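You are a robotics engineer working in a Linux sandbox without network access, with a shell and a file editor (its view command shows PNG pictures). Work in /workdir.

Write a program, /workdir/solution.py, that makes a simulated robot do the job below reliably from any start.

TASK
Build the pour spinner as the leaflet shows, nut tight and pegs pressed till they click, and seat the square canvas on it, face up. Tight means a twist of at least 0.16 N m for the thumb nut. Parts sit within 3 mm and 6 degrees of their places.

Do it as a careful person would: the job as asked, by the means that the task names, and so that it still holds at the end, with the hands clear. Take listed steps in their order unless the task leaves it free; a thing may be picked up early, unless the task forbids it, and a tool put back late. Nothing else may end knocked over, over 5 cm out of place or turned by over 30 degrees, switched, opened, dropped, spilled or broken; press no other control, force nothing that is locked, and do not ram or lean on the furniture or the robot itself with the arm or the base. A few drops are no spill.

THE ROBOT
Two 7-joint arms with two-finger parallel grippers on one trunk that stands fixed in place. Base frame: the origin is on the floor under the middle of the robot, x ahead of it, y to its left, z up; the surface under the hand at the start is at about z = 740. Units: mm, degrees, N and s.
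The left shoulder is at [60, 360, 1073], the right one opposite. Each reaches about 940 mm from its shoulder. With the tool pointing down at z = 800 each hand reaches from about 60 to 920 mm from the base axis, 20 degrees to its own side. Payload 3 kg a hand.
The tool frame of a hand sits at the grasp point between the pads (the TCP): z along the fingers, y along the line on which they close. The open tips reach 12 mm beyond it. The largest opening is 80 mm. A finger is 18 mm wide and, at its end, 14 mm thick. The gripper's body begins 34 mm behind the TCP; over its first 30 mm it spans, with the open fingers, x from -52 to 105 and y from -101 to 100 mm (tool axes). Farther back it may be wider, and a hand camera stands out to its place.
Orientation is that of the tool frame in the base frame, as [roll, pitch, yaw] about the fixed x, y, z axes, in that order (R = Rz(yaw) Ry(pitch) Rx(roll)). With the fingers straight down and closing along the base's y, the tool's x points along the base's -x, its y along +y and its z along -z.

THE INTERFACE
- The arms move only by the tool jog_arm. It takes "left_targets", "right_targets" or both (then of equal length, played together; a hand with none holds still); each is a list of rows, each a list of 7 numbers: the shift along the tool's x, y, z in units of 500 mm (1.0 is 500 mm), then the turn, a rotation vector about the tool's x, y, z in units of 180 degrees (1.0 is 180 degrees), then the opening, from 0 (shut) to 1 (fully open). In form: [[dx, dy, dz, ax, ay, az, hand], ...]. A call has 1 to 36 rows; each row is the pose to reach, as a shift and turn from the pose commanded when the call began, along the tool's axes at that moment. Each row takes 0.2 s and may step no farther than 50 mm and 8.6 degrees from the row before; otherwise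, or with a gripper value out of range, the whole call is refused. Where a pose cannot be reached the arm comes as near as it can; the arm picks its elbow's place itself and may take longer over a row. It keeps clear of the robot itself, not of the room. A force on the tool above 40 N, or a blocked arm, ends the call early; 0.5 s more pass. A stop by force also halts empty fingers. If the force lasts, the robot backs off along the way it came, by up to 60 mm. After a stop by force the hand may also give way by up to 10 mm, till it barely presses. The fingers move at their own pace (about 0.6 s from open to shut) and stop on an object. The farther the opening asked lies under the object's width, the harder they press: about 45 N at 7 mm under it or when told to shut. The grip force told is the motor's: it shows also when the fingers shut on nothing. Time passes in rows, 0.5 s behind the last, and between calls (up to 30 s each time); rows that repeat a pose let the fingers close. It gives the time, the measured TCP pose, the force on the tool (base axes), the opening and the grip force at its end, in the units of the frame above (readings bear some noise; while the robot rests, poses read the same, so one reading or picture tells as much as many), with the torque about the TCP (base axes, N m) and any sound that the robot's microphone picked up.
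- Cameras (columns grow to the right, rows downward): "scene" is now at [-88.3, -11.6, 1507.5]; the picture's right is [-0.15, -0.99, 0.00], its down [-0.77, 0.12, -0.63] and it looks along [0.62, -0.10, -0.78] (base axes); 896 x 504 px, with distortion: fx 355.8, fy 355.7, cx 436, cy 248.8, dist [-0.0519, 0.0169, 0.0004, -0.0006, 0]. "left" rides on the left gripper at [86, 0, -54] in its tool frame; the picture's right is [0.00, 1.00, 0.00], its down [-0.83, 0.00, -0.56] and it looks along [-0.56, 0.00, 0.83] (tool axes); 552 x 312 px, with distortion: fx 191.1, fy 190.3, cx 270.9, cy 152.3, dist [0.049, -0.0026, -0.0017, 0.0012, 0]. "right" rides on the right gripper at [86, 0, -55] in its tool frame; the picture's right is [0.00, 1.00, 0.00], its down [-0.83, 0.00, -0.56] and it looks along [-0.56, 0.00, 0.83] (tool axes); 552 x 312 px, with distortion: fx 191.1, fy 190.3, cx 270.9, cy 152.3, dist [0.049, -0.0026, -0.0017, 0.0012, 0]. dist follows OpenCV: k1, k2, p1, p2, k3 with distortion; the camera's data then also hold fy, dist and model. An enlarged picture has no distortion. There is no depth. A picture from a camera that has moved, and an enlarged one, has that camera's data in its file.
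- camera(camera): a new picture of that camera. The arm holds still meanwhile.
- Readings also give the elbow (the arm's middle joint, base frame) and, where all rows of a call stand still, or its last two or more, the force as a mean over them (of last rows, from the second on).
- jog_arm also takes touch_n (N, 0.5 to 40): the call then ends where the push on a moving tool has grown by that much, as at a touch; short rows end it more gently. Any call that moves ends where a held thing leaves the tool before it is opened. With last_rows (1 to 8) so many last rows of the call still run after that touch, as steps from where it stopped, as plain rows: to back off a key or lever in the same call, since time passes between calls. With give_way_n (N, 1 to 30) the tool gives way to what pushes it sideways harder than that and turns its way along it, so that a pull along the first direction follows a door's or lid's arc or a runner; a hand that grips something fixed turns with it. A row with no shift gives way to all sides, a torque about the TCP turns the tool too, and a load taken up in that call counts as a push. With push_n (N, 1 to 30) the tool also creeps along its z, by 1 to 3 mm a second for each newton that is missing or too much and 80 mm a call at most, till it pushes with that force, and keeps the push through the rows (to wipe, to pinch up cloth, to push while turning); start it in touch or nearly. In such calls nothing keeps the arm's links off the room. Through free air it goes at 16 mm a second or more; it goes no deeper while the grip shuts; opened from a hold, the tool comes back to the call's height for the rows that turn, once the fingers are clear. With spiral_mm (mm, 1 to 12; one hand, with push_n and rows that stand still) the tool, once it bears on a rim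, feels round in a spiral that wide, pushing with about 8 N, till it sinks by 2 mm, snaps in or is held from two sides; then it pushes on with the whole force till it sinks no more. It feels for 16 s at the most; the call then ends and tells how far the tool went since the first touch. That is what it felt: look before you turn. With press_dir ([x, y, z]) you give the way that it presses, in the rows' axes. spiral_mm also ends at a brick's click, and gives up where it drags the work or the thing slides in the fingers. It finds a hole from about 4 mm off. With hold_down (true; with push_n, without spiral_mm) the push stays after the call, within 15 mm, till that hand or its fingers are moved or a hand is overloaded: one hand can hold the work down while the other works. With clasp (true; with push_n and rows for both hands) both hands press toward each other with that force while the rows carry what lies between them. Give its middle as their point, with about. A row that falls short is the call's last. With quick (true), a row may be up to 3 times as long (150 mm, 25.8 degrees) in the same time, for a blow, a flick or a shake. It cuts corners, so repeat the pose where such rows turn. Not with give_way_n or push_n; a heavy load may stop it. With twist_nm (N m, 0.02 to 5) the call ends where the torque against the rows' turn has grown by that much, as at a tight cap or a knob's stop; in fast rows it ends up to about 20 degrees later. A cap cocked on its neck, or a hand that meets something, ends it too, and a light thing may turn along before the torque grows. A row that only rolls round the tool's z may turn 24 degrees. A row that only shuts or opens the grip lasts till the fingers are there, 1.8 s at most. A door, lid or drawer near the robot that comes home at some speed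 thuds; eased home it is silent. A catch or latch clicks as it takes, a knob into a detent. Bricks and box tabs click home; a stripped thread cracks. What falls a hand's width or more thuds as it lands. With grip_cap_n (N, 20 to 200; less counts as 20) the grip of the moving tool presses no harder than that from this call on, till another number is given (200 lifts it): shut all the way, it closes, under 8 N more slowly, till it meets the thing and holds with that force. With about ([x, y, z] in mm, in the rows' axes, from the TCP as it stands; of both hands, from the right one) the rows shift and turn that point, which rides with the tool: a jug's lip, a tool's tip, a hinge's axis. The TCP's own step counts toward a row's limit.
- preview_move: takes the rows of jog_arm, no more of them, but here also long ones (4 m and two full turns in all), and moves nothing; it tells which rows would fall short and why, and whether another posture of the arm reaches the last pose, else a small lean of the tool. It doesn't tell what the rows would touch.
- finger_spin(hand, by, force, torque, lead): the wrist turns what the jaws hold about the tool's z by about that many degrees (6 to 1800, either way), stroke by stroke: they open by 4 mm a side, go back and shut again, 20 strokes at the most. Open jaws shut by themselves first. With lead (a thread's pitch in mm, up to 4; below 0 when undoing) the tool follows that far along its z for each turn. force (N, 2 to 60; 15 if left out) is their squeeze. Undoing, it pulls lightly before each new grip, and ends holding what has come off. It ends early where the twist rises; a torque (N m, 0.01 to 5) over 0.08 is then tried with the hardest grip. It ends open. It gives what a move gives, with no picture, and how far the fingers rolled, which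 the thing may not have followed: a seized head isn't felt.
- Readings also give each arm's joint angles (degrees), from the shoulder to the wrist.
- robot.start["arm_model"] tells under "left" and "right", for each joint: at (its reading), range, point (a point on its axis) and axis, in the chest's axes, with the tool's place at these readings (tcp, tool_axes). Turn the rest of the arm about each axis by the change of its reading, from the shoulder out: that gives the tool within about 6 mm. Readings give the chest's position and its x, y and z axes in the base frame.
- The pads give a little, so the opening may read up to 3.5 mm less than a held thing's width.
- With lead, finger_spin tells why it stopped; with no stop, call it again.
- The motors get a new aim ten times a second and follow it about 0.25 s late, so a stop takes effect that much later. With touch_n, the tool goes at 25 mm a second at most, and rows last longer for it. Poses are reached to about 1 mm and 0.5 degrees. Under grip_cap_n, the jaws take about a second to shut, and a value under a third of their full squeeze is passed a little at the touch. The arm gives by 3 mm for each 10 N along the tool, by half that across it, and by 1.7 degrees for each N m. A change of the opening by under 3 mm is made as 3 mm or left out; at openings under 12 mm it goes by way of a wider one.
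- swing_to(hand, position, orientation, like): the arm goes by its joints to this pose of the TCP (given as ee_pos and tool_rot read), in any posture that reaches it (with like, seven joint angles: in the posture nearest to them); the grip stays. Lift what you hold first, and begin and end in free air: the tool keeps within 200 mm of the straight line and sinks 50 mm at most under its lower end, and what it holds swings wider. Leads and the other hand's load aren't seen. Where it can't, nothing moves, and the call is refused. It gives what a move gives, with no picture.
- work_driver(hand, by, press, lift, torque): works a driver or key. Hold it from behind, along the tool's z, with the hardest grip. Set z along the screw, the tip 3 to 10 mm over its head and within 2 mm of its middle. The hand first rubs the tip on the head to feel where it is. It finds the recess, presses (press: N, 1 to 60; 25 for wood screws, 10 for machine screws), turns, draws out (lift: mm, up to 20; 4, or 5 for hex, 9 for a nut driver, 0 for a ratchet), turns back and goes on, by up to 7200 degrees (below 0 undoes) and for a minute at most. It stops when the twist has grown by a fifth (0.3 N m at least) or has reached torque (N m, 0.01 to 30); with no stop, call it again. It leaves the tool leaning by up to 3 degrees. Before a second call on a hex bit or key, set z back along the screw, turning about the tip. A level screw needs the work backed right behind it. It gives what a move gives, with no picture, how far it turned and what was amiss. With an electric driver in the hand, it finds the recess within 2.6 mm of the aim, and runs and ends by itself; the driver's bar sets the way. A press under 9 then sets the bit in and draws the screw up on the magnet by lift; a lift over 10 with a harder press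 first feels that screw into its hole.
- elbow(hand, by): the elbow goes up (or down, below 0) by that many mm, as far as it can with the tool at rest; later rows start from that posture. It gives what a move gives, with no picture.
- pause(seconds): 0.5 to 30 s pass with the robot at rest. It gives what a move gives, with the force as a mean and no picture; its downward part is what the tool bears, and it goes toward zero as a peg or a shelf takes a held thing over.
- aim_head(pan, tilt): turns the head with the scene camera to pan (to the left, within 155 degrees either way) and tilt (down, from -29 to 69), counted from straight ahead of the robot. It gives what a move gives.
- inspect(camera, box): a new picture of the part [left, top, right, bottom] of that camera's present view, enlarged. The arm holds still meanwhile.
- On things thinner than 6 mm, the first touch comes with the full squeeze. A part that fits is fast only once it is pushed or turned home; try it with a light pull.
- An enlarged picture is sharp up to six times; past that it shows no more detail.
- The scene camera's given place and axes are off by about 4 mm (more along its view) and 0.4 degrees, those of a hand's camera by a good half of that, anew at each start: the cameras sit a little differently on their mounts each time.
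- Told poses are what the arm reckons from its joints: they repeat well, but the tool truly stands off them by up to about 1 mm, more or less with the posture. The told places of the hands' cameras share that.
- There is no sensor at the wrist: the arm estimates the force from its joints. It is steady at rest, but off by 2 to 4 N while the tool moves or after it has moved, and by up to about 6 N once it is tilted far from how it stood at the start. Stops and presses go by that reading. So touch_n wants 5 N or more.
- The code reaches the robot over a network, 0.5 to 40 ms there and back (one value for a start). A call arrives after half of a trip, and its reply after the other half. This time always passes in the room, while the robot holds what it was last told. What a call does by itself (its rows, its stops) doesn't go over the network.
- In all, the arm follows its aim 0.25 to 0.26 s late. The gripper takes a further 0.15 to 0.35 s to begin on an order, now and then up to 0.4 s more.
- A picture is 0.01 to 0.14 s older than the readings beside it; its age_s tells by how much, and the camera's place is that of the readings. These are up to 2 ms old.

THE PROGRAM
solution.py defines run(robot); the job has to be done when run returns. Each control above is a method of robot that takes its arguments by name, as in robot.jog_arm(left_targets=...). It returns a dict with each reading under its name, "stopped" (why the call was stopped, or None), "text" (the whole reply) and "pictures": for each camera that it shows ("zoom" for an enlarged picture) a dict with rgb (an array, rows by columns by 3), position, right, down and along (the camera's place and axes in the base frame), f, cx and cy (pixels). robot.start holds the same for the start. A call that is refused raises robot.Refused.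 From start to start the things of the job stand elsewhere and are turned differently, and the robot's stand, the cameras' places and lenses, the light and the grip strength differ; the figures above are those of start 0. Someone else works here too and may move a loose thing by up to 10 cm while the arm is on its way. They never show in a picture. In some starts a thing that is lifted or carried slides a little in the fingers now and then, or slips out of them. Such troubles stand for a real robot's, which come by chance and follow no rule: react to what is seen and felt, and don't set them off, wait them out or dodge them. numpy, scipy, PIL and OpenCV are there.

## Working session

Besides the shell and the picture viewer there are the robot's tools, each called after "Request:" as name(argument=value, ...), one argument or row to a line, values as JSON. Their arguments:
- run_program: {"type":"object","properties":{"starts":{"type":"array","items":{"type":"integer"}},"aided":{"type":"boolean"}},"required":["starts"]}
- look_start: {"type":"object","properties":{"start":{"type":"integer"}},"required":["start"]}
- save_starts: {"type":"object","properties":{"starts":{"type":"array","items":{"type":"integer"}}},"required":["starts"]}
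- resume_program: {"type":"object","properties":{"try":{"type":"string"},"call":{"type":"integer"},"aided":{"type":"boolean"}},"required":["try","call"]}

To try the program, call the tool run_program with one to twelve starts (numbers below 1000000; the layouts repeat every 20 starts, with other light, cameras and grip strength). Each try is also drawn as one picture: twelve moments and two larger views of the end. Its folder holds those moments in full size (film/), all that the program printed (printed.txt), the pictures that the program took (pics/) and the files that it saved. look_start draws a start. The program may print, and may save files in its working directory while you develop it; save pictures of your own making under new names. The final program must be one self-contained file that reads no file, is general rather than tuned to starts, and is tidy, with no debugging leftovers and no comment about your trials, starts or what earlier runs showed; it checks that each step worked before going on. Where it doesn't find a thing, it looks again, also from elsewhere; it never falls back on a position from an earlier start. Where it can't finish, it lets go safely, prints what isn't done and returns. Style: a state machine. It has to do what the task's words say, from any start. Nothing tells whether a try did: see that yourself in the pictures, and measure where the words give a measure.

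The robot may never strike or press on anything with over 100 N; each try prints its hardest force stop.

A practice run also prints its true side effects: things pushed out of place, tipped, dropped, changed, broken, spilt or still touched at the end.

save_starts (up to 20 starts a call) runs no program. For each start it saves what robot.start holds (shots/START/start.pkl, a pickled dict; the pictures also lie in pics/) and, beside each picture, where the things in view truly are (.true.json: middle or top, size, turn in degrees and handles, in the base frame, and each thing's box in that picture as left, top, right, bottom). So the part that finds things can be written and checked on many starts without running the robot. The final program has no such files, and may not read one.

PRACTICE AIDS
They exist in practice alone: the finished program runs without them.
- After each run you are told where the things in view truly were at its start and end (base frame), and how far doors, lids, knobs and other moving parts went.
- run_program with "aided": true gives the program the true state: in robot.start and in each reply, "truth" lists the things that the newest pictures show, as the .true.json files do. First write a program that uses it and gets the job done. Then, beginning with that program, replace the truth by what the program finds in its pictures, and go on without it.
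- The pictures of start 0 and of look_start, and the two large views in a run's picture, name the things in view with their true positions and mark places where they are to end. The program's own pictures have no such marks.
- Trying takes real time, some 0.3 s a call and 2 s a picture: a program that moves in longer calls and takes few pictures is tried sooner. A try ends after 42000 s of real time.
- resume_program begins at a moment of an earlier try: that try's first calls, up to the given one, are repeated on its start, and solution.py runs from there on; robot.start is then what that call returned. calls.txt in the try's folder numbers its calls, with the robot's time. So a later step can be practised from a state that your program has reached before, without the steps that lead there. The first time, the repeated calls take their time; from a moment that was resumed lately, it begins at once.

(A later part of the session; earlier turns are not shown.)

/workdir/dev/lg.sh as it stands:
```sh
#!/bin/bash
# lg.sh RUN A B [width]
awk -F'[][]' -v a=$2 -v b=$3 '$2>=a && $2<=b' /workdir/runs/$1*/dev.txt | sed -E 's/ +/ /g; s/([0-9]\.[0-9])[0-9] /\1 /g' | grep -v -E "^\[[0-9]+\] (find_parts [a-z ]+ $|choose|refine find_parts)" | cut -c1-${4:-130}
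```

```bash
cd /workdir && sh dev/lg.sh 039_start215 295 325 260; cat src/50_arm.py
```

```text
[296] == check peg 
[297] refine_any check peg s=0.9 [670.7 22.0 808.86] rv[ -0.4 -0.1 -90.2]
[297] == next_step peg 
[297] == approach peg [463.7 -3.1 752.37] rv[ 117.3 19.1 -117.3]
[300] find_parts peg 0.9 [451. -8. 752.] t90
[300] refine_any locate peg s=0.9 [465.1 -3.7 752.43] rv[ 117.3 19.1 -117.3]
[300] == grasp peg [465.1 -3.7 752.43] rv[ 117.3 19.1 -117.3]
[304] == set_down peg 
[309] == next_step peg 
[309] == approach peg [331.8 111.3 740.37] rv[ -0. -0. -139.9]
[312] find_parts peg 0.9 [332. 111. 755.] t0
[312] refine_any locate peg s=0.9 [332.0 110.6 740.38] rv[ -0. 0. -139.9]
[312] == grasp peg [332.0 110.6 740.38] rv[ -0. 0. -139.9]
[316] == offer peg 
[319] refine_any measure_cross s=0.8 [610.0 -40.3 740.92] rv[ 0.2 -0.6 0.1]
[319] refine_any measure_cross s=0.7 [609.3 -40.4 740.36] rv[-0. -0.1 0.3]
[322] refine measure_grip peg s=0.8 at [546.8 23.6 840.3] d=[-0.2 0.3 0. ] r=[-0. -0. -0.]
[322] measure_grip True [-0.5 -0.1 14.21] rv[180. 0. -0.]
[322] refine_any measure_pin blue arm s=0.8 [609.6 -40.4 792.37] rv[ -0. 0. 135.5]
[322] == insert peg 
[325] home_in miss [-0.2 0.0 -0.11]

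# ------------------------------------------------------------------ the robot

WIDE_OPEN = 80.0


class Trouble(Exception):
    """A step did not work out."""


class Eye:
    """A camera. It learns the bench's colour from its first wide picture."""

    def __init__(self, robot, name):
        self.robot, self.name = robot, name
        self.lens = robot.start["pictures"][name]
        self.bench_tint = None

    def look_wide(self):
        self.lens = self.robot.camera(camera=self.name)["pictures"][self.name]
        view = self.view_of(self.lens)
        if self.bench_tint is None:
            tints, shown = view.plan(view.tint, plan_grid(BENCH_GUESS)[25:125, 70:270])
            self.bench_tint = view.bench_tint = np.median(tints[shown], axis=0)
        return view

    def look_at(self, points, margin):
        box = View(self.lens, self.camera).box(points, margin)
        return self.view_of(self.robot.inspect(camera=self.name, box=box)["pictures"]["zoom"])


class Head(Eye):
    def __init__(self, robot):
        super().__init__(robot, "scene")
        self.correction = Pose()

    @property
    def camera(self):
        return self.correction @ camera_pose(self.lens)

    def view_of(self, picture):
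        return View(picture, self.correction @ camera_pose(picture), self.bench_tint)

    def agree(self, seen, known):
        """Corrects the camera's place by a thing whose pose a hand has measured."""
        self.correction = known @ seen.inv() @ self.correction


class Arm(Eye):
    """One arm with its gripper and camera. Its aim is the pose last commanded, its pose the one measured."""

    def __init__(self, robot, name):
        super().__init__(robot, name)
        chest = Pose(robot.start["chest position"], turn(turn_of(np.transpose(robot.start["chest axes"]))))
        self.chain = Chain(robot.start["arm_model"][name], chest)
        self.held_width, self.heard = None, ""
        self.read(robot.start)
        self.aim, self.opening = self.pose, WIDE_OPEN
        self.mount = self.pose.inv() @ camera_pose(self.lens)
        self.calibrated = False
        self.parking = Pose(self.chain.shoulder * (1, 1.4, 1) + (330, 0, 0), fingers_down(0))

    def read(self, reply):
        position, angles, force, joints, self.width = (
            reply[f"{self.name}_{key}"] for key in ("ee_pos", "tool_rot", "ft_force", "joint angles", "width"))
        self.pose = Pose(position, Rotation.from_euler("xyz", angles, degrees=True).as_matrix())
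        self.force, self.joints = vec(*force), vec(*joints)
        self.stopped, self.fell_short = reply["stopped"], "out of reach" in reply["text"]
        self.heard += reply["text"]

    def command(self, control, **arguments):
        """Runs one of the robot's own routines on this arm."""
        reply = getattr(self.robot, control)(hand=self.name, **arguments)
        self.read(reply)
        self.aim = self.pose
        return reply

    def jog(self, poses, openings=None, **options):
        openings = [self.opening] * len(poses) if openings is None else openings
        steps = [self.aim.inv() @ pose for pose in poses]
        rows = [[float(value) for value in (*step.p / 500, *turn_of(step.R) / 180, opening / WIDE_OPEN)]
                for step, opening in zip(steps, openings)]
        self.read(self.robot.jog_arm(**{f"{self.name}_targets": rows}, **options))
        self.aim = self.pose if self.stopped or self.fell_short else poses[-1]
        self.opening = openings[-1]
        if self.held_width and (self.width < max(self.held_width - 8, 2) or "left the tool" in (self.stopped or "")):
            self.held_width = None
            raise Trouble("the part slipped out of the fingers")

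    def follow(self, path, step, swing=8.0, **options):
        """Goes straight through poses, step mm or swing degrees a row, till the end or a stop."""
        poses = [self.aim]
        for pose in path:
            last = poses[-1]
            distance, angle = last.gap(pose)
            count = max(1, math.ceil(max(distance / step, angle / swing)))
            poses += [last.toward(pose, k / count) for k in range(1, count + 1)]
        batch = []
        for pose, following in zip(poses[1:], poses[2:] + [None]):
            batch.append(pose)
            if following is None or len(batch) == 36 or self.aim.gap(following)[1] > 120:
                self.jog(batch, **options)
                batch = []
                if self.stopped:
                    break

    def move(self, *path, step=40.0):
        self.follow(path, step)
        if self.stopped or self.pose.gap(path[-1])[0] > 10:
            raise Trouble(f"the {self.name} arm did not get through: {self.stopped or 'out of reach'}")

    def feel(self, *path, step=3.0, force=6):
        """Moves gently till it touches something. Tells how far from the end that was."""
        self.follow(path, step, swing=2.0, touch_n=force)
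        return self.pose.gap(path[-1])[0]

    def home_in(self, pose, point, tolerance):
        """Comes straight down onto a pose. The joints stick, so a miss at a point of the tool takes a new approach."""
        aim = pose
        self.move(aim.raised(6), step=10)
        for _ in range(4):
            self.jog([aim.raised(rise) for rise in (6, 6, 5, 4, 3, 2, 1, 0, 0)])
            miss = (pose(point) - self.pose(point)) * (1, 1, 0)
            if norm(miss) < tolerance:
                break
            aim = aim.shifted(0.8 * miss)

    def rub(self, radius):
        """Bears lightly on a rim and circles outward, so that the held part catches in its hole."""
        start = self.aim.raised(-1.5)
        spiral = [start.shifted(radius * share * heading(1200 * share)) for share in np.linspace(0, 1, 36)]
        self.jog(spiral, touch_n=22)
        self.jog([Pose(self.pose.p, start.R)])

    def spin(self, degrees, **options):
        """Turns a nut stroke by stroke, and comes back with open fingers.

        Tells how far the fingers rolled, and whether the twist stopped them.
        """
        start, wrist, self.held_width = self.pose, self.joints[6], None
        reply = self.command("finger_spin", by=degrees, lead=math.copysign(THREAD_PITCH, degrees), **options)
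        self.opening = round(self.width)
        if self.stopped and "twist" not in self.stopped:
            raise Trouble(f"the nut cannot be turned: {self.stopped}")
        axis = self.chain.forward(self.joints)[2][6]
        self.move(*(self.aim.turned(turn(axis * angle)) for angle in np.linspace(0, wrist - self.joints[6], 5)))
        self.move(start.at_height(min(self.aim.p[2], start.p[2])))
        return reply["fingers rolled"], bool(reply["stopped"])

    def grip(self, narrowest, widest):
        self.jog([self.aim], [0])
        if not narrowest < self.width < widest:
            raise Trouble("the fingers did not close on the part")
        self.held_width = self.width

    def open(self, opening, rows=1):
        openings = np.linspace(min(self.width, opening), opening, rows + 1)[1:].clip(0, WIDE_OPEN)
        self.held_width = None
        self.jog([self.aim] * rows, openings)

    def settle(self):
        """Comes to rest in free air, where the measured pose tells what is commanded."""
        self.read(self.robot.pause(seconds=0.5))
        distance, angle = self.aim.gap(self.pose)
        self.aim = self.aim.toward(self.pose, 1.0 if distance > 1.5 or angle > 0.6 else 0.6)

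    def straighten(self):
        """High over the bench: returns to the arm's natural posture if it has drifted from it."""
        natural = self.chain.follow(self.chain.zero, self.aim)
        if natural and np.abs(natural[-1] - self.joints).max() > 25:
            self.command("swing_to", position=self.aim.p.tolist(), like=natural[-1].tolist(),
                         orientation=Rotation.from_matrix(self.aim.R).as_euler("xyz", degrees=True).tolist())

    @property
    def camera(self):
        return self.pose @ self.mount

    def view_of(self, picture):
        self.pose = Pose(self.pose.p, camera_pose(picture).R @ self.mount.R.T)
        fingers = Shape()
        for box in finger_boxes(self.width):
            fingers.block(*box, edges="")
        return View(picture, self.camera, self.bench_tint, Shape().add(fingers, self.pose))

    def calibrate(self):
        """Corrects the camera's place on the hand by where it sees the finger pads."""
        pads = pads_shape(self.width)
        view = View(self.look_at(self.pose(pads.points), 10).picture, self.mount)
        fit = refine_any(pads, map(Pose, product((0, -5, 5), repeat=3)), [view], UNTURNED, enough=0.9)
        if fit.score > 0.8:
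            self.mount, self.calibrated = fit.pose.inv() @ self.mount, True
```

```bash
cd /workdir && ls runs/039_start215 runs/039_start215/pics | head -40; grep -n "^315\|^314\|^316" runs/039_start215/calls.txt | cut -c1-400; cat src/25_kit.py; grep -n "def clear_of_bench" -A22 src/58_plan.py; grep -n "GRIP_HEIGHTS" -B1 -A3 src/*.py
```

```text
runs/039_start215:
calls.pkl
calls.txt
ck.pkl
dev.txt
film
film.png
pics
printed.txt
solution.py
trace.txt

runs/039_start215/pics:
000_left.json
000_left.png
000_right.json
000_right.png
000_scene.json
000_scene.png
004_scene.json
004_scene.png
008_zoom.json
008_zoom.png
009_left.json
009_left.png
013_left.json
013_left.png
018_zoom.json
018_zoom.png
019_right.json
019_right.png
022_right.json
022_right.png
026_zoom.json
026_zoom.png
027_zoom.json
027_zoom.png
031_zoom.json
031_zoom.png
032_zoom.json
314:314 672.1 s jog_arm
315:315 673.2 s jog_arm
316:316 674.4 s jog_arm
# ------------------------------------------------------------------ the kit (mm)

DISC_RIM, SPINDLE_FOOT, SPINDLE_SHOULDER, SPINDLE_TOP = 12.0, 24.0, 68.4, 81.0
THREAD_PITCH, THREAD_DEGREES = 1.25, 2100.0
ARM_TOP, STUD_REACH, STUD_HEIGHT, PEG_BODY = 15.8, 88.5, 10.0, 20.0
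REST_TOP, REST_HALF_WIDTH, CANVAS_HALF, CANVAS_THICKNESS = 35.0, 43.0, 90.0, 16.0
LEAFLET_HALF_WIDTH, LEAFLET_LEAN = 210.0, 30.0

ARMS = ("blue arm", "orange arm")

# The height of each part's underside over the bench once it is fitted, and the width by which it is gripped.
SEATS = {"ring": 24.0, "hub": 36.0, "blue arm": 52.0, "orange arm": 52.0, "nut": 70.0, "peg": 68.0, "canvas": 88.0}
WIDTHS = {"ring": 36.0, "hub": 50.0, "blue arm": 24.0, "orange arm": 24.0, "nut": 29.5, "peg": 24.0, "canvas": 16.0}


def base_shape():
    shape = Shape(1.5).round((70, 70), (0, DISC_RIM))
    radii, heights = np.linspace(70, 6, 5), np.linspace(DISC_RIM, SPINDLE_FOOT, 5)
    for k in range(4):
        shape.round(radii[k:k + 2], heights[k:k + 2], edges="")
    shape.spacing = 0.6
    shape.round((6, 6), (SPINDLE_FOOT, SPINDLE_SHOULDER), edges="top side")
    shape.round((4, 4), (SPINDLE_SHOULDER, 79.2), edges="top side")
    return shape.round((4, 3), (79.2, SPINDLE_TOP), edges="top")


def hub_shape():
    shape = Shape(1).block((-25, 25), (-25, 25), (0, 15.8)).circle(6.7, 15.8).circle(6.7, 0)
    for x, y in ((1, 1), (1, -1), (-1, 1), (-1, -1)):
        xs, ys = (12.5 * x, 25 * x), (12.5 * y, 25 * y)
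        shape.block(xs, ys, (15, 26), edges="top side").block(xs, ys, (26, 29), 2, "top side")
    return shape


def arm_shape(bridge):
    shape = Shape(1.5).block((-12.4, 12.4), (-12, 12), bridge)
    for side in (-1, 1):
        shape.block((12.4 * side, 104 * side), (-12, 12), (0, ARM_TOP))
    shape.spacing = 0.8
    for x in (-STUD_REACH, STUD_REACH):
        shape.round((4, 4), (ARM_TOP, 24.5), x, "top side").round((4, 2.5), (24.5, 26), x, "top")
    return shape.circle(6.6, bridge[0]).circle(6.6, bridge[1])


def peg_shape():
    shape = Shape(0.8).round((12, 12), (0, PEG_BODY)).circle(4.4, 0)
    shape.round((5, 5), (PEG_BODY, 24.2), edges="side foot")
    return shape.round((5, 2), (24.2, 29), edges="side top")


def rest_shape():
    shape = Shape(3)
    for side in (-1, 1):
        shape.block((-95, 95), (27 * side, REST_HALF_WIDTH * side), (0, REST_TOP))
    return shape.block((-13, 13), (-27, 27), (0, 16))


def leaflet_shape():
    """The leaning board, from the middle of its foot."""
    board = Shape(6).block((0, 6), (-LEAFLET_HALF_WIDTH, LEAFLET_HALF_WIDTH), (0, 300))
    return Shape().add(board, Pose(UP * 4, turn((0, LEAFLET_LEAN, 0))))


def pads_shape(opening):
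    """The edges of the finger pads that the hand's own camera sees, in the tool frame."""
    shape = Shape(0.5)
    for side in (-1, 1):
        face, root, back = (side * (opening / 2 + depth) for depth in (1.0, 8.4, 9.5))
        shape.line((8.75, back, -5), (8.75, back, 8)).line((8, root, -6), (-8, root, -6))
        shape.line((-8.75, face, -6), (-8.75, root, -6)).line((8.75, face, 9.2), (8.75, root, 9.2))
    return shape


SHAPES = {
    "base": base_shape(),
    "ring": Shape(0.8).round((18, 18), (0, 12)).circle(6.5, 12).circle(6.5, 0),
    "hub": hub_shape(),
    "blue arm": arm_shape((0, 7.7)),
    "orange arm": arm_shape((8.2, ARM_TOP)),
    "stud": Shape(0.8).round((4, 4), (0, STUD_HEIGHT)),
    "nut": Shape(0.8).round((14.3, 14.3), (3.1, 14)).round((10.8, 10.8), (0, 3.1), edges="foot").circle(4.3, 0),
    "peg": peg_shape(),
    "canvas": Shape(3).block((-CANVAS_HALF, CANVAS_HALF), (-CANVAS_HALF, CANVAS_HALF), (0, CANVAS_THICKNESS)),
    "rest": rest_shape(),
    "leaflet": leaflet_shape(),
}


def finger_boxes(opening):
    """The two fingers as boxes (x, y and z ranges) in the tool frame."""
    boxes = []
    for side in (-1, 1):
        for width, inner, outer, zs in ((9, 0, 14, (-6, 12)), (10, 8, 20, (-14, -6)), (11, 12, 26, (-34, -14))):
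            boxes.append(((-width, width), sorted((side * (opening / 2 + inner), side * (opening / 2 + outer))), zs))
    return boxes


HAND_BOXES = [
    ((-20, 20), (-94, 94), (-40, -34)), ((-24, 24), (-100, 100), (-125, -40)),
    ((-52, -28), (-17, 17), (-80, -45)), ((78, 98), (-15, 15), (-82, -51)),
    ((30, 110), (-15, 15), (-96, -62)), ((-46, 46), (-46, 46), (-290, -90)),
]


def box_skin(box, spacing):
    axes = [np.linspace(low, high, math.ceil((high - low) / spacing) + 1) for low, high in box]
    grid = np.stack(np.meshgrid(*axes), -1).reshape(-1, 3)
    return grid[((grid == grid.min(0)) | (grid == grid.max(0))).any(1)]


@lru_cache
def hand_cloud(opening):
    """Points on the skin of the hand, in the tool frame."""
    return np.vstack([box_skin(box, 4) for box in finger_boxes(opening)] + [box_skin(box, 9) for box in HAND_BOXES])

68:def clear_of_bench(tool, opening, z):
69-    return tool.raised(max(0.0, z + 1.8 - tool(hand_cloud(opening))[:, 2].min()))
70-
71-
72-def twist_cost(arm, start, goal):
73-    yaw = arm.chain.attitude(goal)[0]
74-    return max(0.0, abs(yaw - arm.chain.easy_yaw(goal.p)) - 90) / 30 + abs(yaw - arm.chain.attitude(start)[0]) / 120
75-
76-
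77-def reach_cost(arm, joints, tool, terrain):
78-    """What it costs to come down to a pose from a posture, and the posture that the arm then has."""
79-    postures = arm.chain.follow(joints, tool.raised(HOVER), tool)
80-    if postures is None:
81-        return math.inf, None
82-    _, points, axes = arm.chain.forward(postures[-1])
83-    wrist = points[5] + np.outer((-70, 0, 70), axes[5])
84-    slack = min(map(arm.chain.slack, postures[len(postures) // 3:]))
85-    if slack < 3 or max(terrain.lift(wrist - 62 * UP, 22), terrain.lift(wrist - 35 * UP, 56)) > 0:
86-        return math.inf, None
87-    return max(0.0, 20 - slack) / 4, postures[-1]
88-
89-
90-def cheapest(options, finish):
src/58_plan.py-12-ROLLS = [(roll, 0, 0) for roll in (-14, 14, -24, 24)]
src/58_plan.py:13:GRIP_HEIGHTS = {"ring": 6.0, "nut": 7.0, "hub": 12.0, "peg": 11.0, "blue arm": 8.0, "orange arm": 8.0, "stud": 6.0}
src/58_plan.py-14-TUCKS, HEADROOM = (0, 30), REST_TOP - 3
src/58_plan.py-15-SELF_RIGHTING, ARM_ROLL = 21.0, 58.0
src/58_plan.py-16-DETOUR_COST, HELPER_COST, STUD_COST = 10.0, 3.0, 9.0
--
src/58_plan.py-31-    """Where the pads can close on a part: a cost, the point and the hand's yaw."""
src/58_plan.py:32:    pose, point = part.pose, part.pose(UP * GRIP_HEIGHTS[part.kind])
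src/58_plan.py-33-    if part.kind in ARMS:
src/58_plan.py-34-        return [(cost, point + side * offset * pose.R[:, 0], bearing(side * pose.R[:, 0]))
src/58_plan.py-35-                for side in (1, -1) for offset, cost in ARM_HOLD_COSTS.items()]
```

```bash
cd /workdir && python3 dev/pc.py 2 039_start215:300 039_start215:312 039_start215:319 039_start215:322 && cat dev/pc.py
```

```text
# pc.py cols RUN:call ... montage by call numbers
exec(open('/workdir/dev/base.py').read())
ims=[]; last=None
for a in sys.argv[2:]:
    if ':' in a: run,a=a.split(':'); C=calls(run)
    k=next(k for k in range(int(a),len(C)) if C[k][0] in ('inspect','camera')); ims.append(list(C[k][2]['pictures'].values())[0]['rgb'])
grid([cv2.resize(np.asarray(i),(552,312),interpolation=cv2.INTER_AREA) for i in ims],int(sys.argv[1]))
```

View /workdir/pics/m.png

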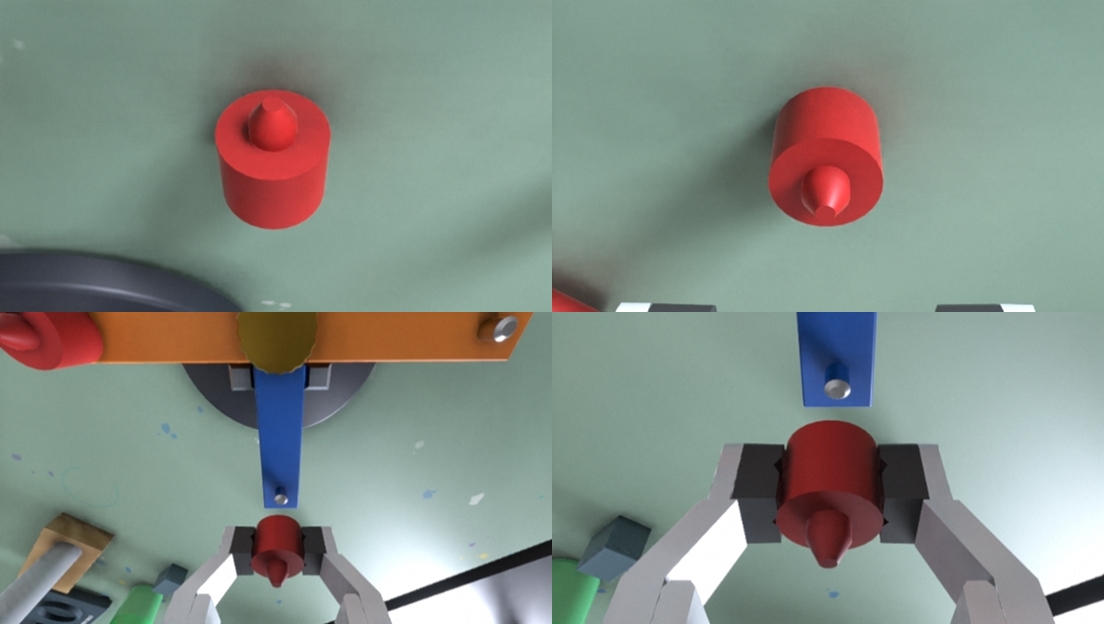

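```bash
cd /workdir && for f in runs/*/trace.txt; do grep -H "passed its limit" $f | cut -c1-330; done | sed 's/the readings are from after the stop//; s/the commanded pose is now the measured one//; s/the force on the tool passed its limit//' | cut -c1-260; echo; cat runs/*/trace.txt | grep -c "jog . {n: 1}"; cat runs/039_start215/printed.txt | tail
```

```text
runs/019_start27/trace.txt:74 113.4 jog_arm r {'right_targets': 7, 'touch_n': 6} [434.0, 30.0, 754.3] [-180.0, -0.4, -80.1] [-1.1, 1.5, -1.3] 28.8 38.1 [-1.5, 46.7, 43.8, 121.8, -58.9, 36.5, -14.9] right joints allow a turn about the tool's z of: [210.0, -200.
runs/022_start63/trace.txt:365 603.7 jog_arm l {'left_targets': 12} [585.9, 612.9, 854.7] [-179.7, -11.8, 159.5] [-0.1, -1.8, 3.3] 47.2 0.5 [-6.5, 28.9, -18.2, 112.8, 1.1, 48.3, -44.5] left joints allow a turn about the tool's z of: [180.0, -200.0] | stops so 
runs/022_start63/trace.txt:396 651.1 jog_arm l {'left_targets': 13} [603.2, 664.4, 830.6] [-179.8, -12.3, 158.1] [0.0, -1.6, 2.1] 47.2 0.0 [-15.1, 36.3, -13.4, 103.6, -1.5, 49.2, -47.3] left joints allow a turn about the tool's z of: [180.0, -200.0] | stops so
runs/022_start63/trace.txt:521 853.8 jog_arm l {'left_targets': 12} [584.9, 611.2, 854.9] [-179.6, -12.0, 159.4] [-3.5, -0.3, 3.1] 47.2 0.0 [-34.7, 28.0, 11.5, 112.6, -17.6, 50.2, -32.1] left joints allow a turn about the tool's z of: [200.0, -200.0] | stops s
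runs/022_start63/trace.txt:623 1016.7 jog_arm l {'left_targets': 12} [580.7, 600.3, 855.6] [-179.6, -11.9, 160.3] [-2.6, -0.3, 3.2] 47.2 0.6 [-22.3, 26.2, -0.8, 114.8, -9.8, 48.4, -35.6] left joints allow a turn about the tool's z of: [200.0, -190.0] | stops s
runs/022_start63/trace.txt:725 1184.9 jog_arm l {'left_targets': 11} [569.7, 594.3, 854.0] [179.3, 0.0, 4.2] [-4.6, -1.5, 3.4] 47.2 0.0 [-39.1, 22.4, 14.0, 124.7, -8.3, 34.1, -195.0] left joints allow a turn about the tool's z of: [50.0, -360.0] | stops so far
runs/022_start63/trace.txt:779 1277.6 jog_arm l {'left_targets': 12} [583.3, 610.2, 855.1] [-179.4, -11.9, 159.4] [-2.7, 1.4, 3.6] 47.2 0.0 [-12.8, 27.7, -11.5, 113.4, -3.3, 48.4, -41.6] left joints allow a turn about the tool's z of: [180.0, -200.0] | stops s
runs/023_start67/trace.txt:959 1689.8 jog_arm r {'right_targets': 8, 'touch_n': 5} [599.6, -221.6, 852.0] [93.8, 0.3, 179.5] [-1.4, 1.3, -1.7] 16.0 30.0 [5.0, 41.6, -13.1, 114.3, 88.0, 96.3, -66.0] right joints allow a turn about the tool's z of: [180.0, -140.
runs/026_start108/trace.txt:89 171.9 jog_arm r {'right_targets': 6} [590.9, -395.8, 759.2] [-180.0, -47.1, 73.3] [1.4, 0.9, -0.6] 4.4 0.0 [-52.8, 44.6, 38.6, 124.6, 44.4, 30.5, 43.6] right joints allow a turn about the tool's z of: [80.0, -320.0] | stops so fa
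runs/027_start126/trace.txt:559 1050.3 jog_arm r {'right_targets': 1} [468.9, 35.3, 754.5] [-180.0, 0.0, -44.9] [0.6, -1.1, -0.7] 23.0 30.7 [43.9, 35.9, 0.2, 120.6, -0.4, 23.5, -90.8] right joints allow a turn about the tool's z of: [250.0, -160.0] | stops so 
runs/028_start166/trace.txt:69 122.2 jog_arm r {'right_targets': 36} [610.5, -39.9, 797.9] [179.9, 0.0, -134.8] [1.1, -2.3, -0.9] 49.6 26.7 [5.4, 42.0, 25.9, 105.5, -27.7, 38.9, 2.3] right joints allow a turn about the tool's z of: [160.0, -230.0] | stops so f
runs/032_start51/trace.txt:453 875.5 jog_arm r {'right_targets': 7, 'touch_n': 5} [599.3, -123.2, 852.1] [93.6, -0.1, 179.2] [0.0, 0.1, -0.3] 15.6 43.9 [9.6, 40.5, -6.0, 115.3, 95.4, 87.8, -65.3] right joints allow a turn about the tool's z of: [180.0, -140.0]
runs/039_start215/trace.txt:315 673.2 jog_arm r {'right_targets': 1} [331.9, 110.6, 754.6] [-179.9, 0.0, -139.6] [0.7, 0.0, 0.1] 23.2 30.1 [47.0, 34.1, 11.0, 125.5, -17.1, 21.8, 31.7] right joints allow a turn about the tool's z of: [140.0, -270.0] | stops so 

0
[57] offer hub: the part slipped out of the fingers
[121] offer blue arm: the part slipped out of the fingers
[347] grasp peg: the part slipped out of the fingers
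steps done 10 cpu 98
```

```bash
cd /workdir && cat src/70_job.py
```

```text
# ------------------------------------------------------------------ the job

PALM_DEPTH, SAME_GRASP = 34.0, 20.0
NUT_TORQUES = (0.27, 0.27, 0.27, 0.24, 0.22, 0.2, 0.2, 0.2)
GRIPPED_PRESS, FULL_PRESS, ROUND_SPIKE = 22, 33, 13.0
AIM_SPREAD = ((0, 0), (0, 0), (0.5, 0), (-0.5, 0), (0, 0), (0, 0.6), (0, -0.6), (0.9, 0), (-0.9, 0))
MOVES_PER_STEP, NO_HEADWAY = 120, "the step made no headway"


class State(Enum):
    SURVEY = auto()
    NEXT_STEP = auto()
    APPROACH = auto()
    GRASP = auto()
    SET_DOWN = auto()
    OFFER = auto()
    INSERT = auto()
    SCREW_DOWN = auto()
    PRESS_HOME = auto()
    LIFT_OFF = auto()
    LET_GO = auto()
    CHECK = auto()
    REFASTEN = auto()
    TAKE_CANVAS = auto()
    SEAT_CANVAS = auto()
    CHECK_CANVAS = auto()
    RECOVER = auto()
    REVIEW = auto()
    SEARCH = auto()
    EXAMINE = auto()
    MAKE_ROOM = auto()
    FINISH = auto()


class Builder(Worker):
    """The state machine. Each state is the method of the same name, and returns the state to go on with."""

    def __init__(self, robot):
        super().__init__(robot)
        self.plan, self.trouble = None, NO_HEADWAY
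        self.moves, self.misses, self.fastened = 0, 0, False
        self.shifted, self.clues, self.failed_grasps = [], [], []

    def run(self, state):
        """Whatever goes wrong in a state leads to the recovery. A step that takes too many moves ends the job."""
        while state is not State.FINISH and self.moves < MOVES_PER_STEP:
            self.moves += 1
            try:
                state = getattr(self, state.name.lower())()
            except Exception as trouble:
                self.trouble, state = trouble, State.RECOVER
        self.finish()

    # -------------------------------------------------------------- taking a part

    def survey(self):
        for arm in self.arms:
            arm.move(arm.aim.at_height(arm.parking.p[2]), arm.parking)
        for pan in (None, -25, 10):
            if pan is not None:
                self.robot.aim_head(pan=pan, tilt=48)
            seen = find_flat(self.head.look_wide(), "base", BENCH_GUESS)
            if seen.score > 0.7:
                break
        else:
            raise Trouble("the base is not to be seen")
        views = self.overlook(seen.pose.p)
        self.bench = Bench(level(refine(SHAPES["base"], seen.pose, views[-1:], ROUND_ON_SUPPORT, reach=20).pose.p))
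        base = level(self.measure_base())
        self.head.agree(level(seen.pose.p), base)
        self.bench = bench = Bench(base)
        self.park()
        views.insert(0, self.work_area())
        heights = carve_heights(views, bench.z)
        leaflet = refine(SHAPES["leaflet"], find_leaflet(heights, base).pose, views, ON_SUPPORT, reach=10).pose
        seen = best_fit(find_flat(view, "canvas", bench.z + REST_TOP) for view in views)
        if seen.score < 0.77:
            raise Trouble("the canvas is not to be seen")
        canvas = refine(SHAPES["canvas"], seen.pose, views, ON_SUPPORT, reach=6).pose
        bench.leaflet, bench.rest = Thing("leaflet", leaflet), Thing("rest", canvas.at_height(bench.z))
        bench.loose.append(Thing("canvas", canvas))
        self.take_stock(views)
        bench.set_clutter(heights)
        return State.NEXT_STEP

    def in_the_way(self):
        """Small parts that the finished cross would keep the hand from."""
        base = self.bench.base.pose.p
        cross = [Thing("blue arm", level(base + UP * SEATS["canvas"], yaw)) for yaw in (45, -45)]
        return [part for part in self.bench.loose
                if part.kind in FASTENERS and part not in self.shifted and norm(part.middle - base) < 215
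                and all(cost > 1 for cost, *_ in Planner(self.bench, part, self.fitter, cross).grasps())]

    def choose(self, part):
        """Plans a grasp. It favours the one that the hand hovers over, and shuns those that were tried in vain."""
        def dislike(grasp):
            elsewhere = max(grasp.raised(HOVER).gap(self.arm.aim)) > SAME_GRASP
            return 4 * elsewhere + 8 * sum(max(grasp.gap(tried)) < SAME_GRASP for tried in self.failed_grasps)

        shift = part.stray or part.kind != STEPS[self.step]
        return Planner(self.bench, part, self.fitter).plan(self.arms, shift, dislike)

    def next_step(self):
        if self.step == len(STEPS):
            return State.FINISH
        kind = STEPS[self.step]
        parts = (kind == "blue arm" and self.in_the_way()) or self.bench.stock(kind)
        if not parts:
            return State.SEARCH
        if kind == "canvas":
            self.part = parts[0]
            return State.TAKE_CANVAS

        def effort(part):
            plan = self.choose(part)
            return (not part.stray, part.pose.tilt > 4, plan.cost) if plan else (math.inf,)

        self.part = min(parts, key=effort)
        return State.APPROACH

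    def approach(self):
        """Hovers over the part and looks at it again, for it may have been moved."""
        part = self.part
        self.plan = first = self.choose(part)
        if first is None:
            return State.MAKE_ROOM if part.stray else self.doubt(part)
        self.use(first.arm)
        self.travel(first.grasp.backed(first.tuck).raised(HOVER), first.width + JAW_PLAY)
        if part.stray:
            return State.GRASP
        view = self.look_at(part.corners, 18)
        view.cover.add(shape_of(self.bench.stock("canvas")), Pose(), edges=False)
        pose, hits = self.locate(part, view), colour_hits(view, part.kind, part.pose)
        if len(hits) < len(part.shape.cloud) / 3 or (pose is None and hits.mean() > 0.4):
            return self.doubt(part)
        if pose is None:
            self.empty_places.append(part.middle)
            return State.SEARCH
        part.pose = pose
        self.plan = self.choose(part)
        if self.plan and self.plan.arm is self.arm and max(self.plan.grasp.gap(first.grasp)) < SAME_GRASP:
            return State.GRASP
        self.failed_grasps.append(first.grasp)
        return State.APPROACH

    def grasp(self):
        arm, part, grasp, width = self.arm, self.part, self.plan.grasp, self.plan.width
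        entry = grasp.backed(self.plan.tuck)
        self.failed_grasps.append(grasp)
        arm.opening = min(width + JAW_PLAY, WIDE_OPEN)
        arm.move(entry.raised(HOVER), entry.raised(32), step=15)
        if arm.feel(entry, grasp, step=3 if part.stray else 5, force=8) > 3 + 2 * part.stray:
            raise Trouble("the fingers met something on their way down")
        arm.grip(*((width / 3, width + 8) if part.stray else (width - 5, width + 3)))
        self.failed_grasps.pop()
        self.grip, self.fastened, arm.heard = Pose(arm.pose.p, grasp.R).inv() @ part.pose, False, ""
        if not part.stray:
            self.withdraw()
        elif not self.ease_up(HOVER, self.plan.tuck):
            raise Trouble(f"the {part.kind} is caught")
        return State.OFFER if self.plan.release is None else State.SET_DOWN

    def set_down(self):
        """Sets the held part down in the open, as upright as can be, or lays the canvas back on its rest."""
        arm, part, bench = self.arm, self.part, self.bench
        if part.kind == "canvas":
            self.lay_canvas(edges_of(bench.rest.pose.raised(REST_TOP)), bench.rest.corners, bench.terrain(part))
            return State.NEXT_STEP
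        _, release = Planner(bench, part, self.fitter).release(arm, arm.joints, arm.aim, self.grip, round(arm.width))
        if release is None:
            raise Trouble("there is no room to set the part down")
        self.travel(release.raised(26))
        arm.feel(release, step=3)
        part.pose, part.stray = arm.pose @ self.grip, False
        arm.open(round(arm.width) + 2 * JAW_PLAY, rows=3)
        if part.pose.tilt < 35:
            part.pose = level(part.pose.p, part.pose.yaw).at_height(bench.z)
        self.withdraw()
        self.shifted.append(part)
        return State.NEXT_STEP if part.corners[:, 2].min() < bench.z + 10 else State.SEARCH

    # -------------------------------------------------------------- fitting it

    @property
    def pin_top(self):
        return SEATS["peg"] + STUD_HEIGHT if self.part.kind == "peg" else SPINDLE_TOP

    def offer(self):
        """Holds the part over its pin, and measures both."""
        kind, taken = self.part.kind, self.grip
        if kind in ("peg", *ARMS):
            self.seat = self.free_seats(kind)[0]
            self.travel(self.holding_at(self.pin_top + 22) @ Pose((0, 45 * (kind == "blue arm"), 0)))
            self.look_at_cross()
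        self.seat = self.free_seats(kind)[0]
        self.travel(self.holding_at(self.pin_top + 22))
        held = (self.arm.pose @ self.grip)(self.part.shape.corners.clip(-35, 35))
        view = self.arm.look_at(np.vstack([held, self.seat.at_height(self.bench.z + SPINDLE_SHOULDER).p]), 14)
        if not self.measure_grip(view) or taken.gap(self.grip)[1] > (4 if kind in FASTENERS else 12):
            return State.SET_DOWN
        if kind in FASTENERS and not self.measure_pin(view) and kind == "peg":
            return self.missed()
        return State.INSERT

    def missed(self):
        self.misses += 1
        if self.misses % 4 == 0:
            raise Trouble(f"the {self.part.kind} does not find its pin")
        return State.OFFER

    def insert(self):
        """Leads the part onto its pin. The palm keeps the ring from being led home; it slides the last bit."""
        arm, kind = self.arm, self.part.kind
        aside = Pose((*AIM_SPREAD[self.misses % len(AIM_SPREAD)], 0))
        arm.home_in(self.holding_at(self.pin_top + 1.2) @ aside, self.grip.p, 0.25 if kind in FASTENERS else 0.45)
        depth = max(SEATS[kind] - 1, SPINDLE_TOP + 2.5 - PALM_DEPTH - self.grip.p[2])
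        self.lower_to(depth)
        if kind == "peg":
            return State.PRESS_HOME
        entered = SPINDLE_TOP - 2 if kind == "nut" else depth + 3.5
        for radius in (2.5, 2.5, 3.5, 2.5):
            if self.height_held() > entered:
                arm.rub(radius)
                self.lower_to(depth)
        if self.height_held() > entered:
            return State.LIFT_OFF
        return State.SCREW_DOWN if kind == "nut" else State.LET_GO

    def screw_down(self):
        """The nut is tight when the twist rises at the thread's end. An earlier rise has to come twice in a row."""
        turned, rose_before = 0.0, False
        for torque in NUT_TORQUES:
            rolled, rose = self.arm.spin(1800, force=15, torque=torque)
            turned += rolled
            if self.height_held() < SEATS["nut"] - 6:
                break
            if rose and (rose_before or turned > THREAD_DEGREES):
                self.fastened = True
                return State.LET_GO
            rose_before = rose
        raise Trouble("the nut did not come tight")

    def press_home(self):
        """Pushes the peg till it is heard to snap in. The cross tips a little, and the hand leans with it."""
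        arm, axis, start = self.arm, self.bench.base.pose.p, self.arm.aim
        lean = turn(2.0 * unit(np.cross(UP, self.seat.p - axis)))
        limit = GRIPPED_PRESS if arm.held_width else FULL_PRESS
        arm.jog([start.turned(lean, self.seat.p).raised(-3)] * 2)
        for _ in range(14):
            snapped = "snap" in arm.heard
            arm.jog([arm.aim.raised(-depth) for depth in (1, 2, 2.5 + 1.5 * snapped)])
            beside_hole = arm.force[2] > 9 and self.height_held() > SEATS["peg"] + 0.7
            if snapped or beside_hole or arm.stopped or norm(arm.force) > limit:
                break
        arm.follow([start], 3)
        if "snap" not in arm.heard:
            return State.LIFT_OFF if beside_hole and arm.held_width else State.LET_GO
        arm.follow([self.holding_at(SEATS["peg"])], 2)
        self.swing(-wrap(bearing(self.seat.p - axis) - 45, 90))
        return State.LET_GO

    def lift_off(self):
        """Takes the part back up, to aim anew. One that holds on to its pin is left there."""
        self.arm.jog([self.arm.aim.raised(3)])
        if not self.ease_up(self.pin_top + 8 - self.height_held()):
            self.arm.jog([self.arm.aim.raised(-4)])
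            return State.LET_GO
        self.arm.settle()
        return self.missed()

    def let_go(self):
        self.part.pose = self.arm.pose @ self.grip
        self.arm.open(WIDTHS[self.part.kind] + JAW_PLAY)
        self.withdraw(self.bench.z + 135 - self.arm.aim.p[2])
        self.arm.settle()
        return State.CHECK

    def check(self):
        """Looks whether the part sits on its pin, and how high. The spinner may have swung meanwhile."""
        part, axis = self.part, self.bench.base.pose.p
        self.fastened |= part.kind == "peg" and "snap" in self.arm.heard
        seat = level(self.seat.p, part.pose.yaw)
        view = self.look_at(seat(part.shape.corners), 12)
        guesses = [seat.turned(turn(UP * swung), axis).raised(rise)
                   for rise, swung in product(range(0, 16, 3), (0, -2, 2, -4, 4, -6, 6))]
        fit = refine_any(part.shape, guesses, [view], ON_PIN, enough=0.7)
        if part.kind == "peg" and fit.score > 0.5:
            self.follow_swing(wrap(bearing(fit.pose.p - axis) - bearing(seat.p - axis)))
        offset = fit.pose.p - self.seat.p
        if fit.score < 0.5 or norm(offset[:2]) > 4 or colour_share([view], part.kind, fit.pose) < 0.5:
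            raise Trouble(f"the {part.kind} does not sit on its pin")
        part.pose, home = level(fit.pose.p, fit.pose.yaw), offset[2] < 3
        if part.kind in FASTENERS and not (home and self.fastened):
            return State.REFASTEN
        if not home:
            part.stray = True
            return State.APPROACH
        part.pose = level(self.seat.p, fit.pose.yaw)
        return self.step_done()

    def refasten(self):
        """Returns to a part that is on its pin but not fast: round the nut, or onto the shoulder of the peg."""
        arm, is_nut, height = self.arm, self.part.kind == "nut", self.part.pose.p[2] - self.bench.z
        self.seat = level(self.part.pose.p, self.seat.yaw).at_height(self.seat.p[2])
        self.grip = Pose(UP * (FINGERTIP + (2 if is_nut else PEG_BODY)), fingers_down(0)).inv()
        self.travel(self.holding_at(height + 25), WIDTHS["nut"] + JAW_PLAY if is_nut else ROUND_SPIKE)
        arm.home_in(self.holding_at(height + 14), self.grip.p, 0.45)
        arm.heard = ""
        self.lower_to(height if is_nut else SEATS["peg"] - 1)
        if is_nut and self.fastened:
            arm.spin(-720, force=30)
        return State.SCREW_DOWN if is_nut else State.PRESS_HOME

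    def step_done(self):
        self.bench.loose.remove(self.part)
        self.bench.fitted.append(self.part)
        self.step, self.moves, self.misses, self.fastened = self.step + 1, 0, 0, False
        self.empty_places, self.failed_grasps, self.trouble, self.fitter.heard = [], [], NO_HEADWAY, ""
        return State.NEXT_STEP

    # -------------------------------------------------------------- the canvas

    def take_canvas(self):
        """A canvas that has strayed from its rest is laid back on it first, so that the cross can be seen."""
        arm, bench, canvas = self.fitter, self.bench, self.part
        self.use(arm)
        if not canvas.stray:
            self.measure_spinner()
            if abs(wrap(self.drift(), 90)) > 5:
                self.turn_cross(-wrap(self.drift(), 90))
                return State.TAKE_CANVAS
            self.measure_canvas(canvas)
        options = [Scoop(cost + abs(along - 9) / 5 + flip / 15 + 4 * slant, frame, edge_hold(along, flip), slant)
                   for cost, frame in edges_of(canvas.pose)
                   for along, flip, slant in product((9, -9, 22, -22, 36, -36, 62, -62), (0, 180), (0, 0.8))]
        support = canvas if canvas.stray else bench.rest
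        self.plan = way = plan_scoop(arm, options, support.corners, bench.terrain(canvas))
        off_centre = not canvas.stray and norm((canvas.pose.p - bench.rest.pose.p)[:2]) > 12
        if way is None or (way.cost > DETOUR_COST and off_centre and canvas not in self.shifted):
            return State.MAKE_ROOM
        self.travel(way.beside.raised(30), WIDE_OPEN)
        if not canvas.stray:
            self.calibrate_head()
        if arm.feel(way.beside, way.under, step=5, force=10) > 3 or arm.feel(way.pinch, step=5, force=12) > 3:
            raise Trouble("the hand met something at the canvas")
        arm.jog([arm.aim] * 8, np.linspace(WIDE_OPEN, CANVAS_THICKNESS + 2, 8))
        arm.grip(CANVAS_THICKNESS - 5, CANVAS_THICKNESS + 3)
        self.grip = way.hold.inv()
        if canvas.corners[:, 2].min() < bench.z + REST_TOP - 8:
            arm.feel(arm.aim.backed(30), step=5, force=10)
        self.withdraw(30)
        return State.SET_DOWN if canvas.stray or abs(way.hold.p[1]) > 40 else State.SEAT_CANVAS

    def lay_canvas(self, places, support, terrain):
        """Lays the canvas down, far side first, in the handiest of several poses, or else back where it was."""
        arm, canvas, hold = self.arm, self.part, self.plan.hold
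        way = plan_scoop(arm, [Scoop(cost, frame, hold) for cost, frame in places], support, terrain) or self.plan
        tipped = way.pinch @ hold.inv()
        self.travel(tipped.raised(22) @ self.grip.inv())
        canvas.pose = arm.pose @ self.grip
        views = [arm.look_wide(), self.head.look_at(canvas.corners, 25)]
        guesses = [arm.pose @ Pose(UP * out, turn((0, twist, 0))) @ self.grip
                   for twist, out in product((0, -4, 4, -8, 8, -14, 14), (4, 10))]
        fit = refine_any(canvas.shape, guesses, views, (9, 1.5, 9, 2, 9, 1), axes=arm.pose.R, reach=6)
        self.grip = arm.pose.inv() @ fit.pose
        pinch = tipped @ self.grip.inv()
        arm.move(pinch.raised(13), step=8)
        arm.settle()
        arm.feel(pinch.raised(11), pinch, step=2, force=5)
        arm.open(WIDE_OPEN, rows=10)
        canvas.pose, canvas.stray = way.canvas, False
        arm.feel(way.under, way.beside, step=5, force=10)
        self.withdraw(40)

    def seat_canvas(self):
        self.seat = self.free_seats("canvas")[0]
        pegs = shape_of(thing for thing in self.bench.fitted if thing.kind == "peg")
        self.lay_canvas([(0, self.seat)], pegs.corners, self.bench.ground(self.part))
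        return State.CHECK_CANVAS

    def check_canvas(self):
        """The canvas lies low enough only with all four pegs in the corners of its frame."""
        self.measure_canvas(self.part)
        offset = self.part.pose.p - self.seat.p
        if abs(offset[2]) < 2.5 and norm(offset) < 6 and self.part.pose.tilt < 2.5:
            return self.step_done()
        self.part.stray = True
        return State.TAKE_CANVAS

    # -------------------------------------------------------------- setbacks and the end

    def free_hand(self):
        """Opens the hand and draws it back along its fingers, if there is room for that, then up."""
        arm = self.arm
        at_canvas = isinstance(self.plan, Scoop) and arm.aim.tilt < 170
        arm.open(WIDE_OPEN if at_canvas else round(arm.width) + 4 + JAW_PLAY * bool(arm.held_width))
        arm.settle()
        if self.bench.terrain(self.part).lift(arm.aim.backed(33)(hand_cloud(round(arm.width))), 0) < 3:
            arm.feel(arm.aim.backed(33), step=5, force=12)
        self.withdraw(max(0.0, self.bench.z + 135 - arm.aim.p[2]))

    def recover(self):
        if self.bench is None or self.bench.rest is None:
            return State.SURVEY
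        if self.arm.held_width and self.ease_up(20):
            self.set_down()
        else:
            self.free_hand()
        return State.REVIEW

    def review(self):
        """After a setback, neither the spinner nor the part need be where they were."""
        if STEPS[self.step:] == ("canvas",):
            self.bench.loose.clear()
            return State.SEARCH
        self.measure_spinner()
        return self.doubt(self.part) if self.part in self.bench.loose and self.bench.rides(self.part) else State.SEARCH

    def doubt(self, part):
        self.bench.loose.remove(part)
        self.clues = [part]
        return State.EXAMINE

    def search(self):
        """Looks with the head, then with both hands, and at last for a part's colour and in the hidden corners."""
        bench, base = self.bench, self.bench.base.pose.p
        self.withdraw(max(0.0, bench.z + 220 - self.arm.aim.p[2]))
        self.park()
        views = [self.work_area()]
        self.take_stock(views)
        if self.missing():
            views += self.overlook(base)
            self.take_stock(views)
        if not self.missing():
            return State.NEXT_STEP
        kind = self.missing()[0]
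        bulk = Bulk(views, kind, max(shades(kind)[:2]), bench.lookalikes(kind), base + AREA_START, base + AREA_END, 6)
        nooks = [self.free_seats(kind)[0].p] + [base + 70 * heading(yaw) + UP * 20 for yaw in range(0, 360, 90)]
        nooks += [bench.rest.pose(80 * heading(yaw) + UP * 12) for yaw in range(0, 360, 60)]
        self.clues = [Thing(kind, Pose(place - SHAPES[kind].middle))
                      for place in bulk.clumps(bench.vacant)[:4] + nooks if self.worth_a_look(place)]
        if self.clues:
            return State.EXAMINE
        self.trouble = f"a {kind} is not to be found"
        self.moves += MOVES_PER_STEP // 3
        self.empty_places.clear()
        return State.NEXT_STEP

    def examine(self):
        """Looks from all sides at a place where a part may lie askew."""
        bench, clue = self.bench, self.clues.pop(0)
        views = self.look_round(clue.middle, clue.shape.radius)
        kind, fit = clue.kind, views and self.identify(clue, views)
        if not views or fit.score < (0.5 if kind in GREY_KINDS else 0.42):
            self.empty_places.append(clue.middle)
            return State.EXAMINE if self.clues else State.SEARCH
        self.part = part = Thing(kind, fit.pose, stray=True)
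        bench.loose.append(part)
        if kind in ("ring", "canvas") and part.pose.tilt > 90:
            part.pose = part.pose.turned(turn(180 * part.pose.R[:, 0]), part.middle)
        for seat in self.free_seats(kind) if kind == STEPS[self.step] else []:
            if norm((part.pose.p - seat.p)[:2]) < 4 and abs(part.pose.p[2] - seat.p[2]) < 15 and part.pose.tilt < 8:
                return self.check_again(seat)
        if kind == "canvas":
            part.stray = part.pose.tilt > 2 or abs(part.pose.p[2] - bench.z - REST_TOP) > 3
            for view in views:
                view.cover = shape_of([part])
            with suppress(Trouble):
                self.measure_cross(views)
        return State.NEXT_STEP

    def check_again(self, seat):
        self.seat = seat
        if self.part.kind == "canvas":
            return State.CHECK_CANVAS
        self.use(self.fitter)
        self.travel(Pose(seat.p, fingers_down(seat.yaw)).at_height(self.bench.z + 135))
        return State.CHECK

    def pushes(self):
        """What to push, by which bearings and lengths, to free the part. A canvas over it goes aside first."""
        part, rest = self.part, self.bench.rest.pose
        home = (rest.p - part.middle) * (1, 1, 0)
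        if part.kind == "canvas":
            yield part, bearing(home) + vec(0, -20, 20), [norm(home)]
            return
        for canvas in self.bench.stock("canvas"):
            way = rest.R[:, 1] * np.sign(home @ rest.R[:, 1])
            length = REST_HALF_WIDTH - 10 - (canvas.pose.p - rest.p) @ way
            if length > 6 and np.abs(canvas.pose.inv()(part.middle)).max() < CANVAS_HALF + 25:
                yield canvas, [bearing(way)], [length]
        yield part, rest.yaw + np.arange(0, 360, 22.5), (50, 110)

    def make_room(self):
        """For a part that the hand cannot get round: turns the cross, or pushes the part or the canvas away."""
        bench, offset = self.bench, self.part.middle - self.bench.base.pose.p
        if bench.cross and norm(offset[:2]) < 150:
            angle = wrap(bearing(offset) - bench.cross[0].pose.yaw - 45, 90)
            if abs(angle) > 8 and offset[2] < SEATS["blue arm"]:
                self.turn_cross(angle)
                return State.NEXT_STEP
        for thing, yaws, lengths in self.pushes():
            if stroke := Planner(bench, thing, self.fitter).stroke(self.arms, yaws, lengths):
                self.push(thing, stroke)
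                if thing is not self.part:
                    self.measure_canvas(thing)
                return self.doubt(self.part)
        self.trouble = f"the hand cannot get at a {self.part.kind}"
        self.shifted.append(self.part)
        self.moves += MOVES_PER_STEP // 4
        return State.SEARCH if self.part.kind == STEPS[self.step] else State.NEXT_STEP

    def finish(self):
        if self.step < len(STEPS):
            print(f"Not fitted: {', '.join(STEPS[self.step:])}. Last trouble: {self.trouble}.")
        for last_move in (self.put_back, self.lower_and_open, self.park) if self.bench else ():
            with suppress(Trouble, self.robot.Refused):
                last_move()

    def put_back(self):
        if self.arm.held_width:
            self.recover()

    def lower_and_open(self):
        if self.arm.held_width:
            self.arm.feel(self.arm.aim.at_height(self.bench.z))
            self.free_hand()


def run(robot):
    Builder(robot).run(State.SURVEY)
```

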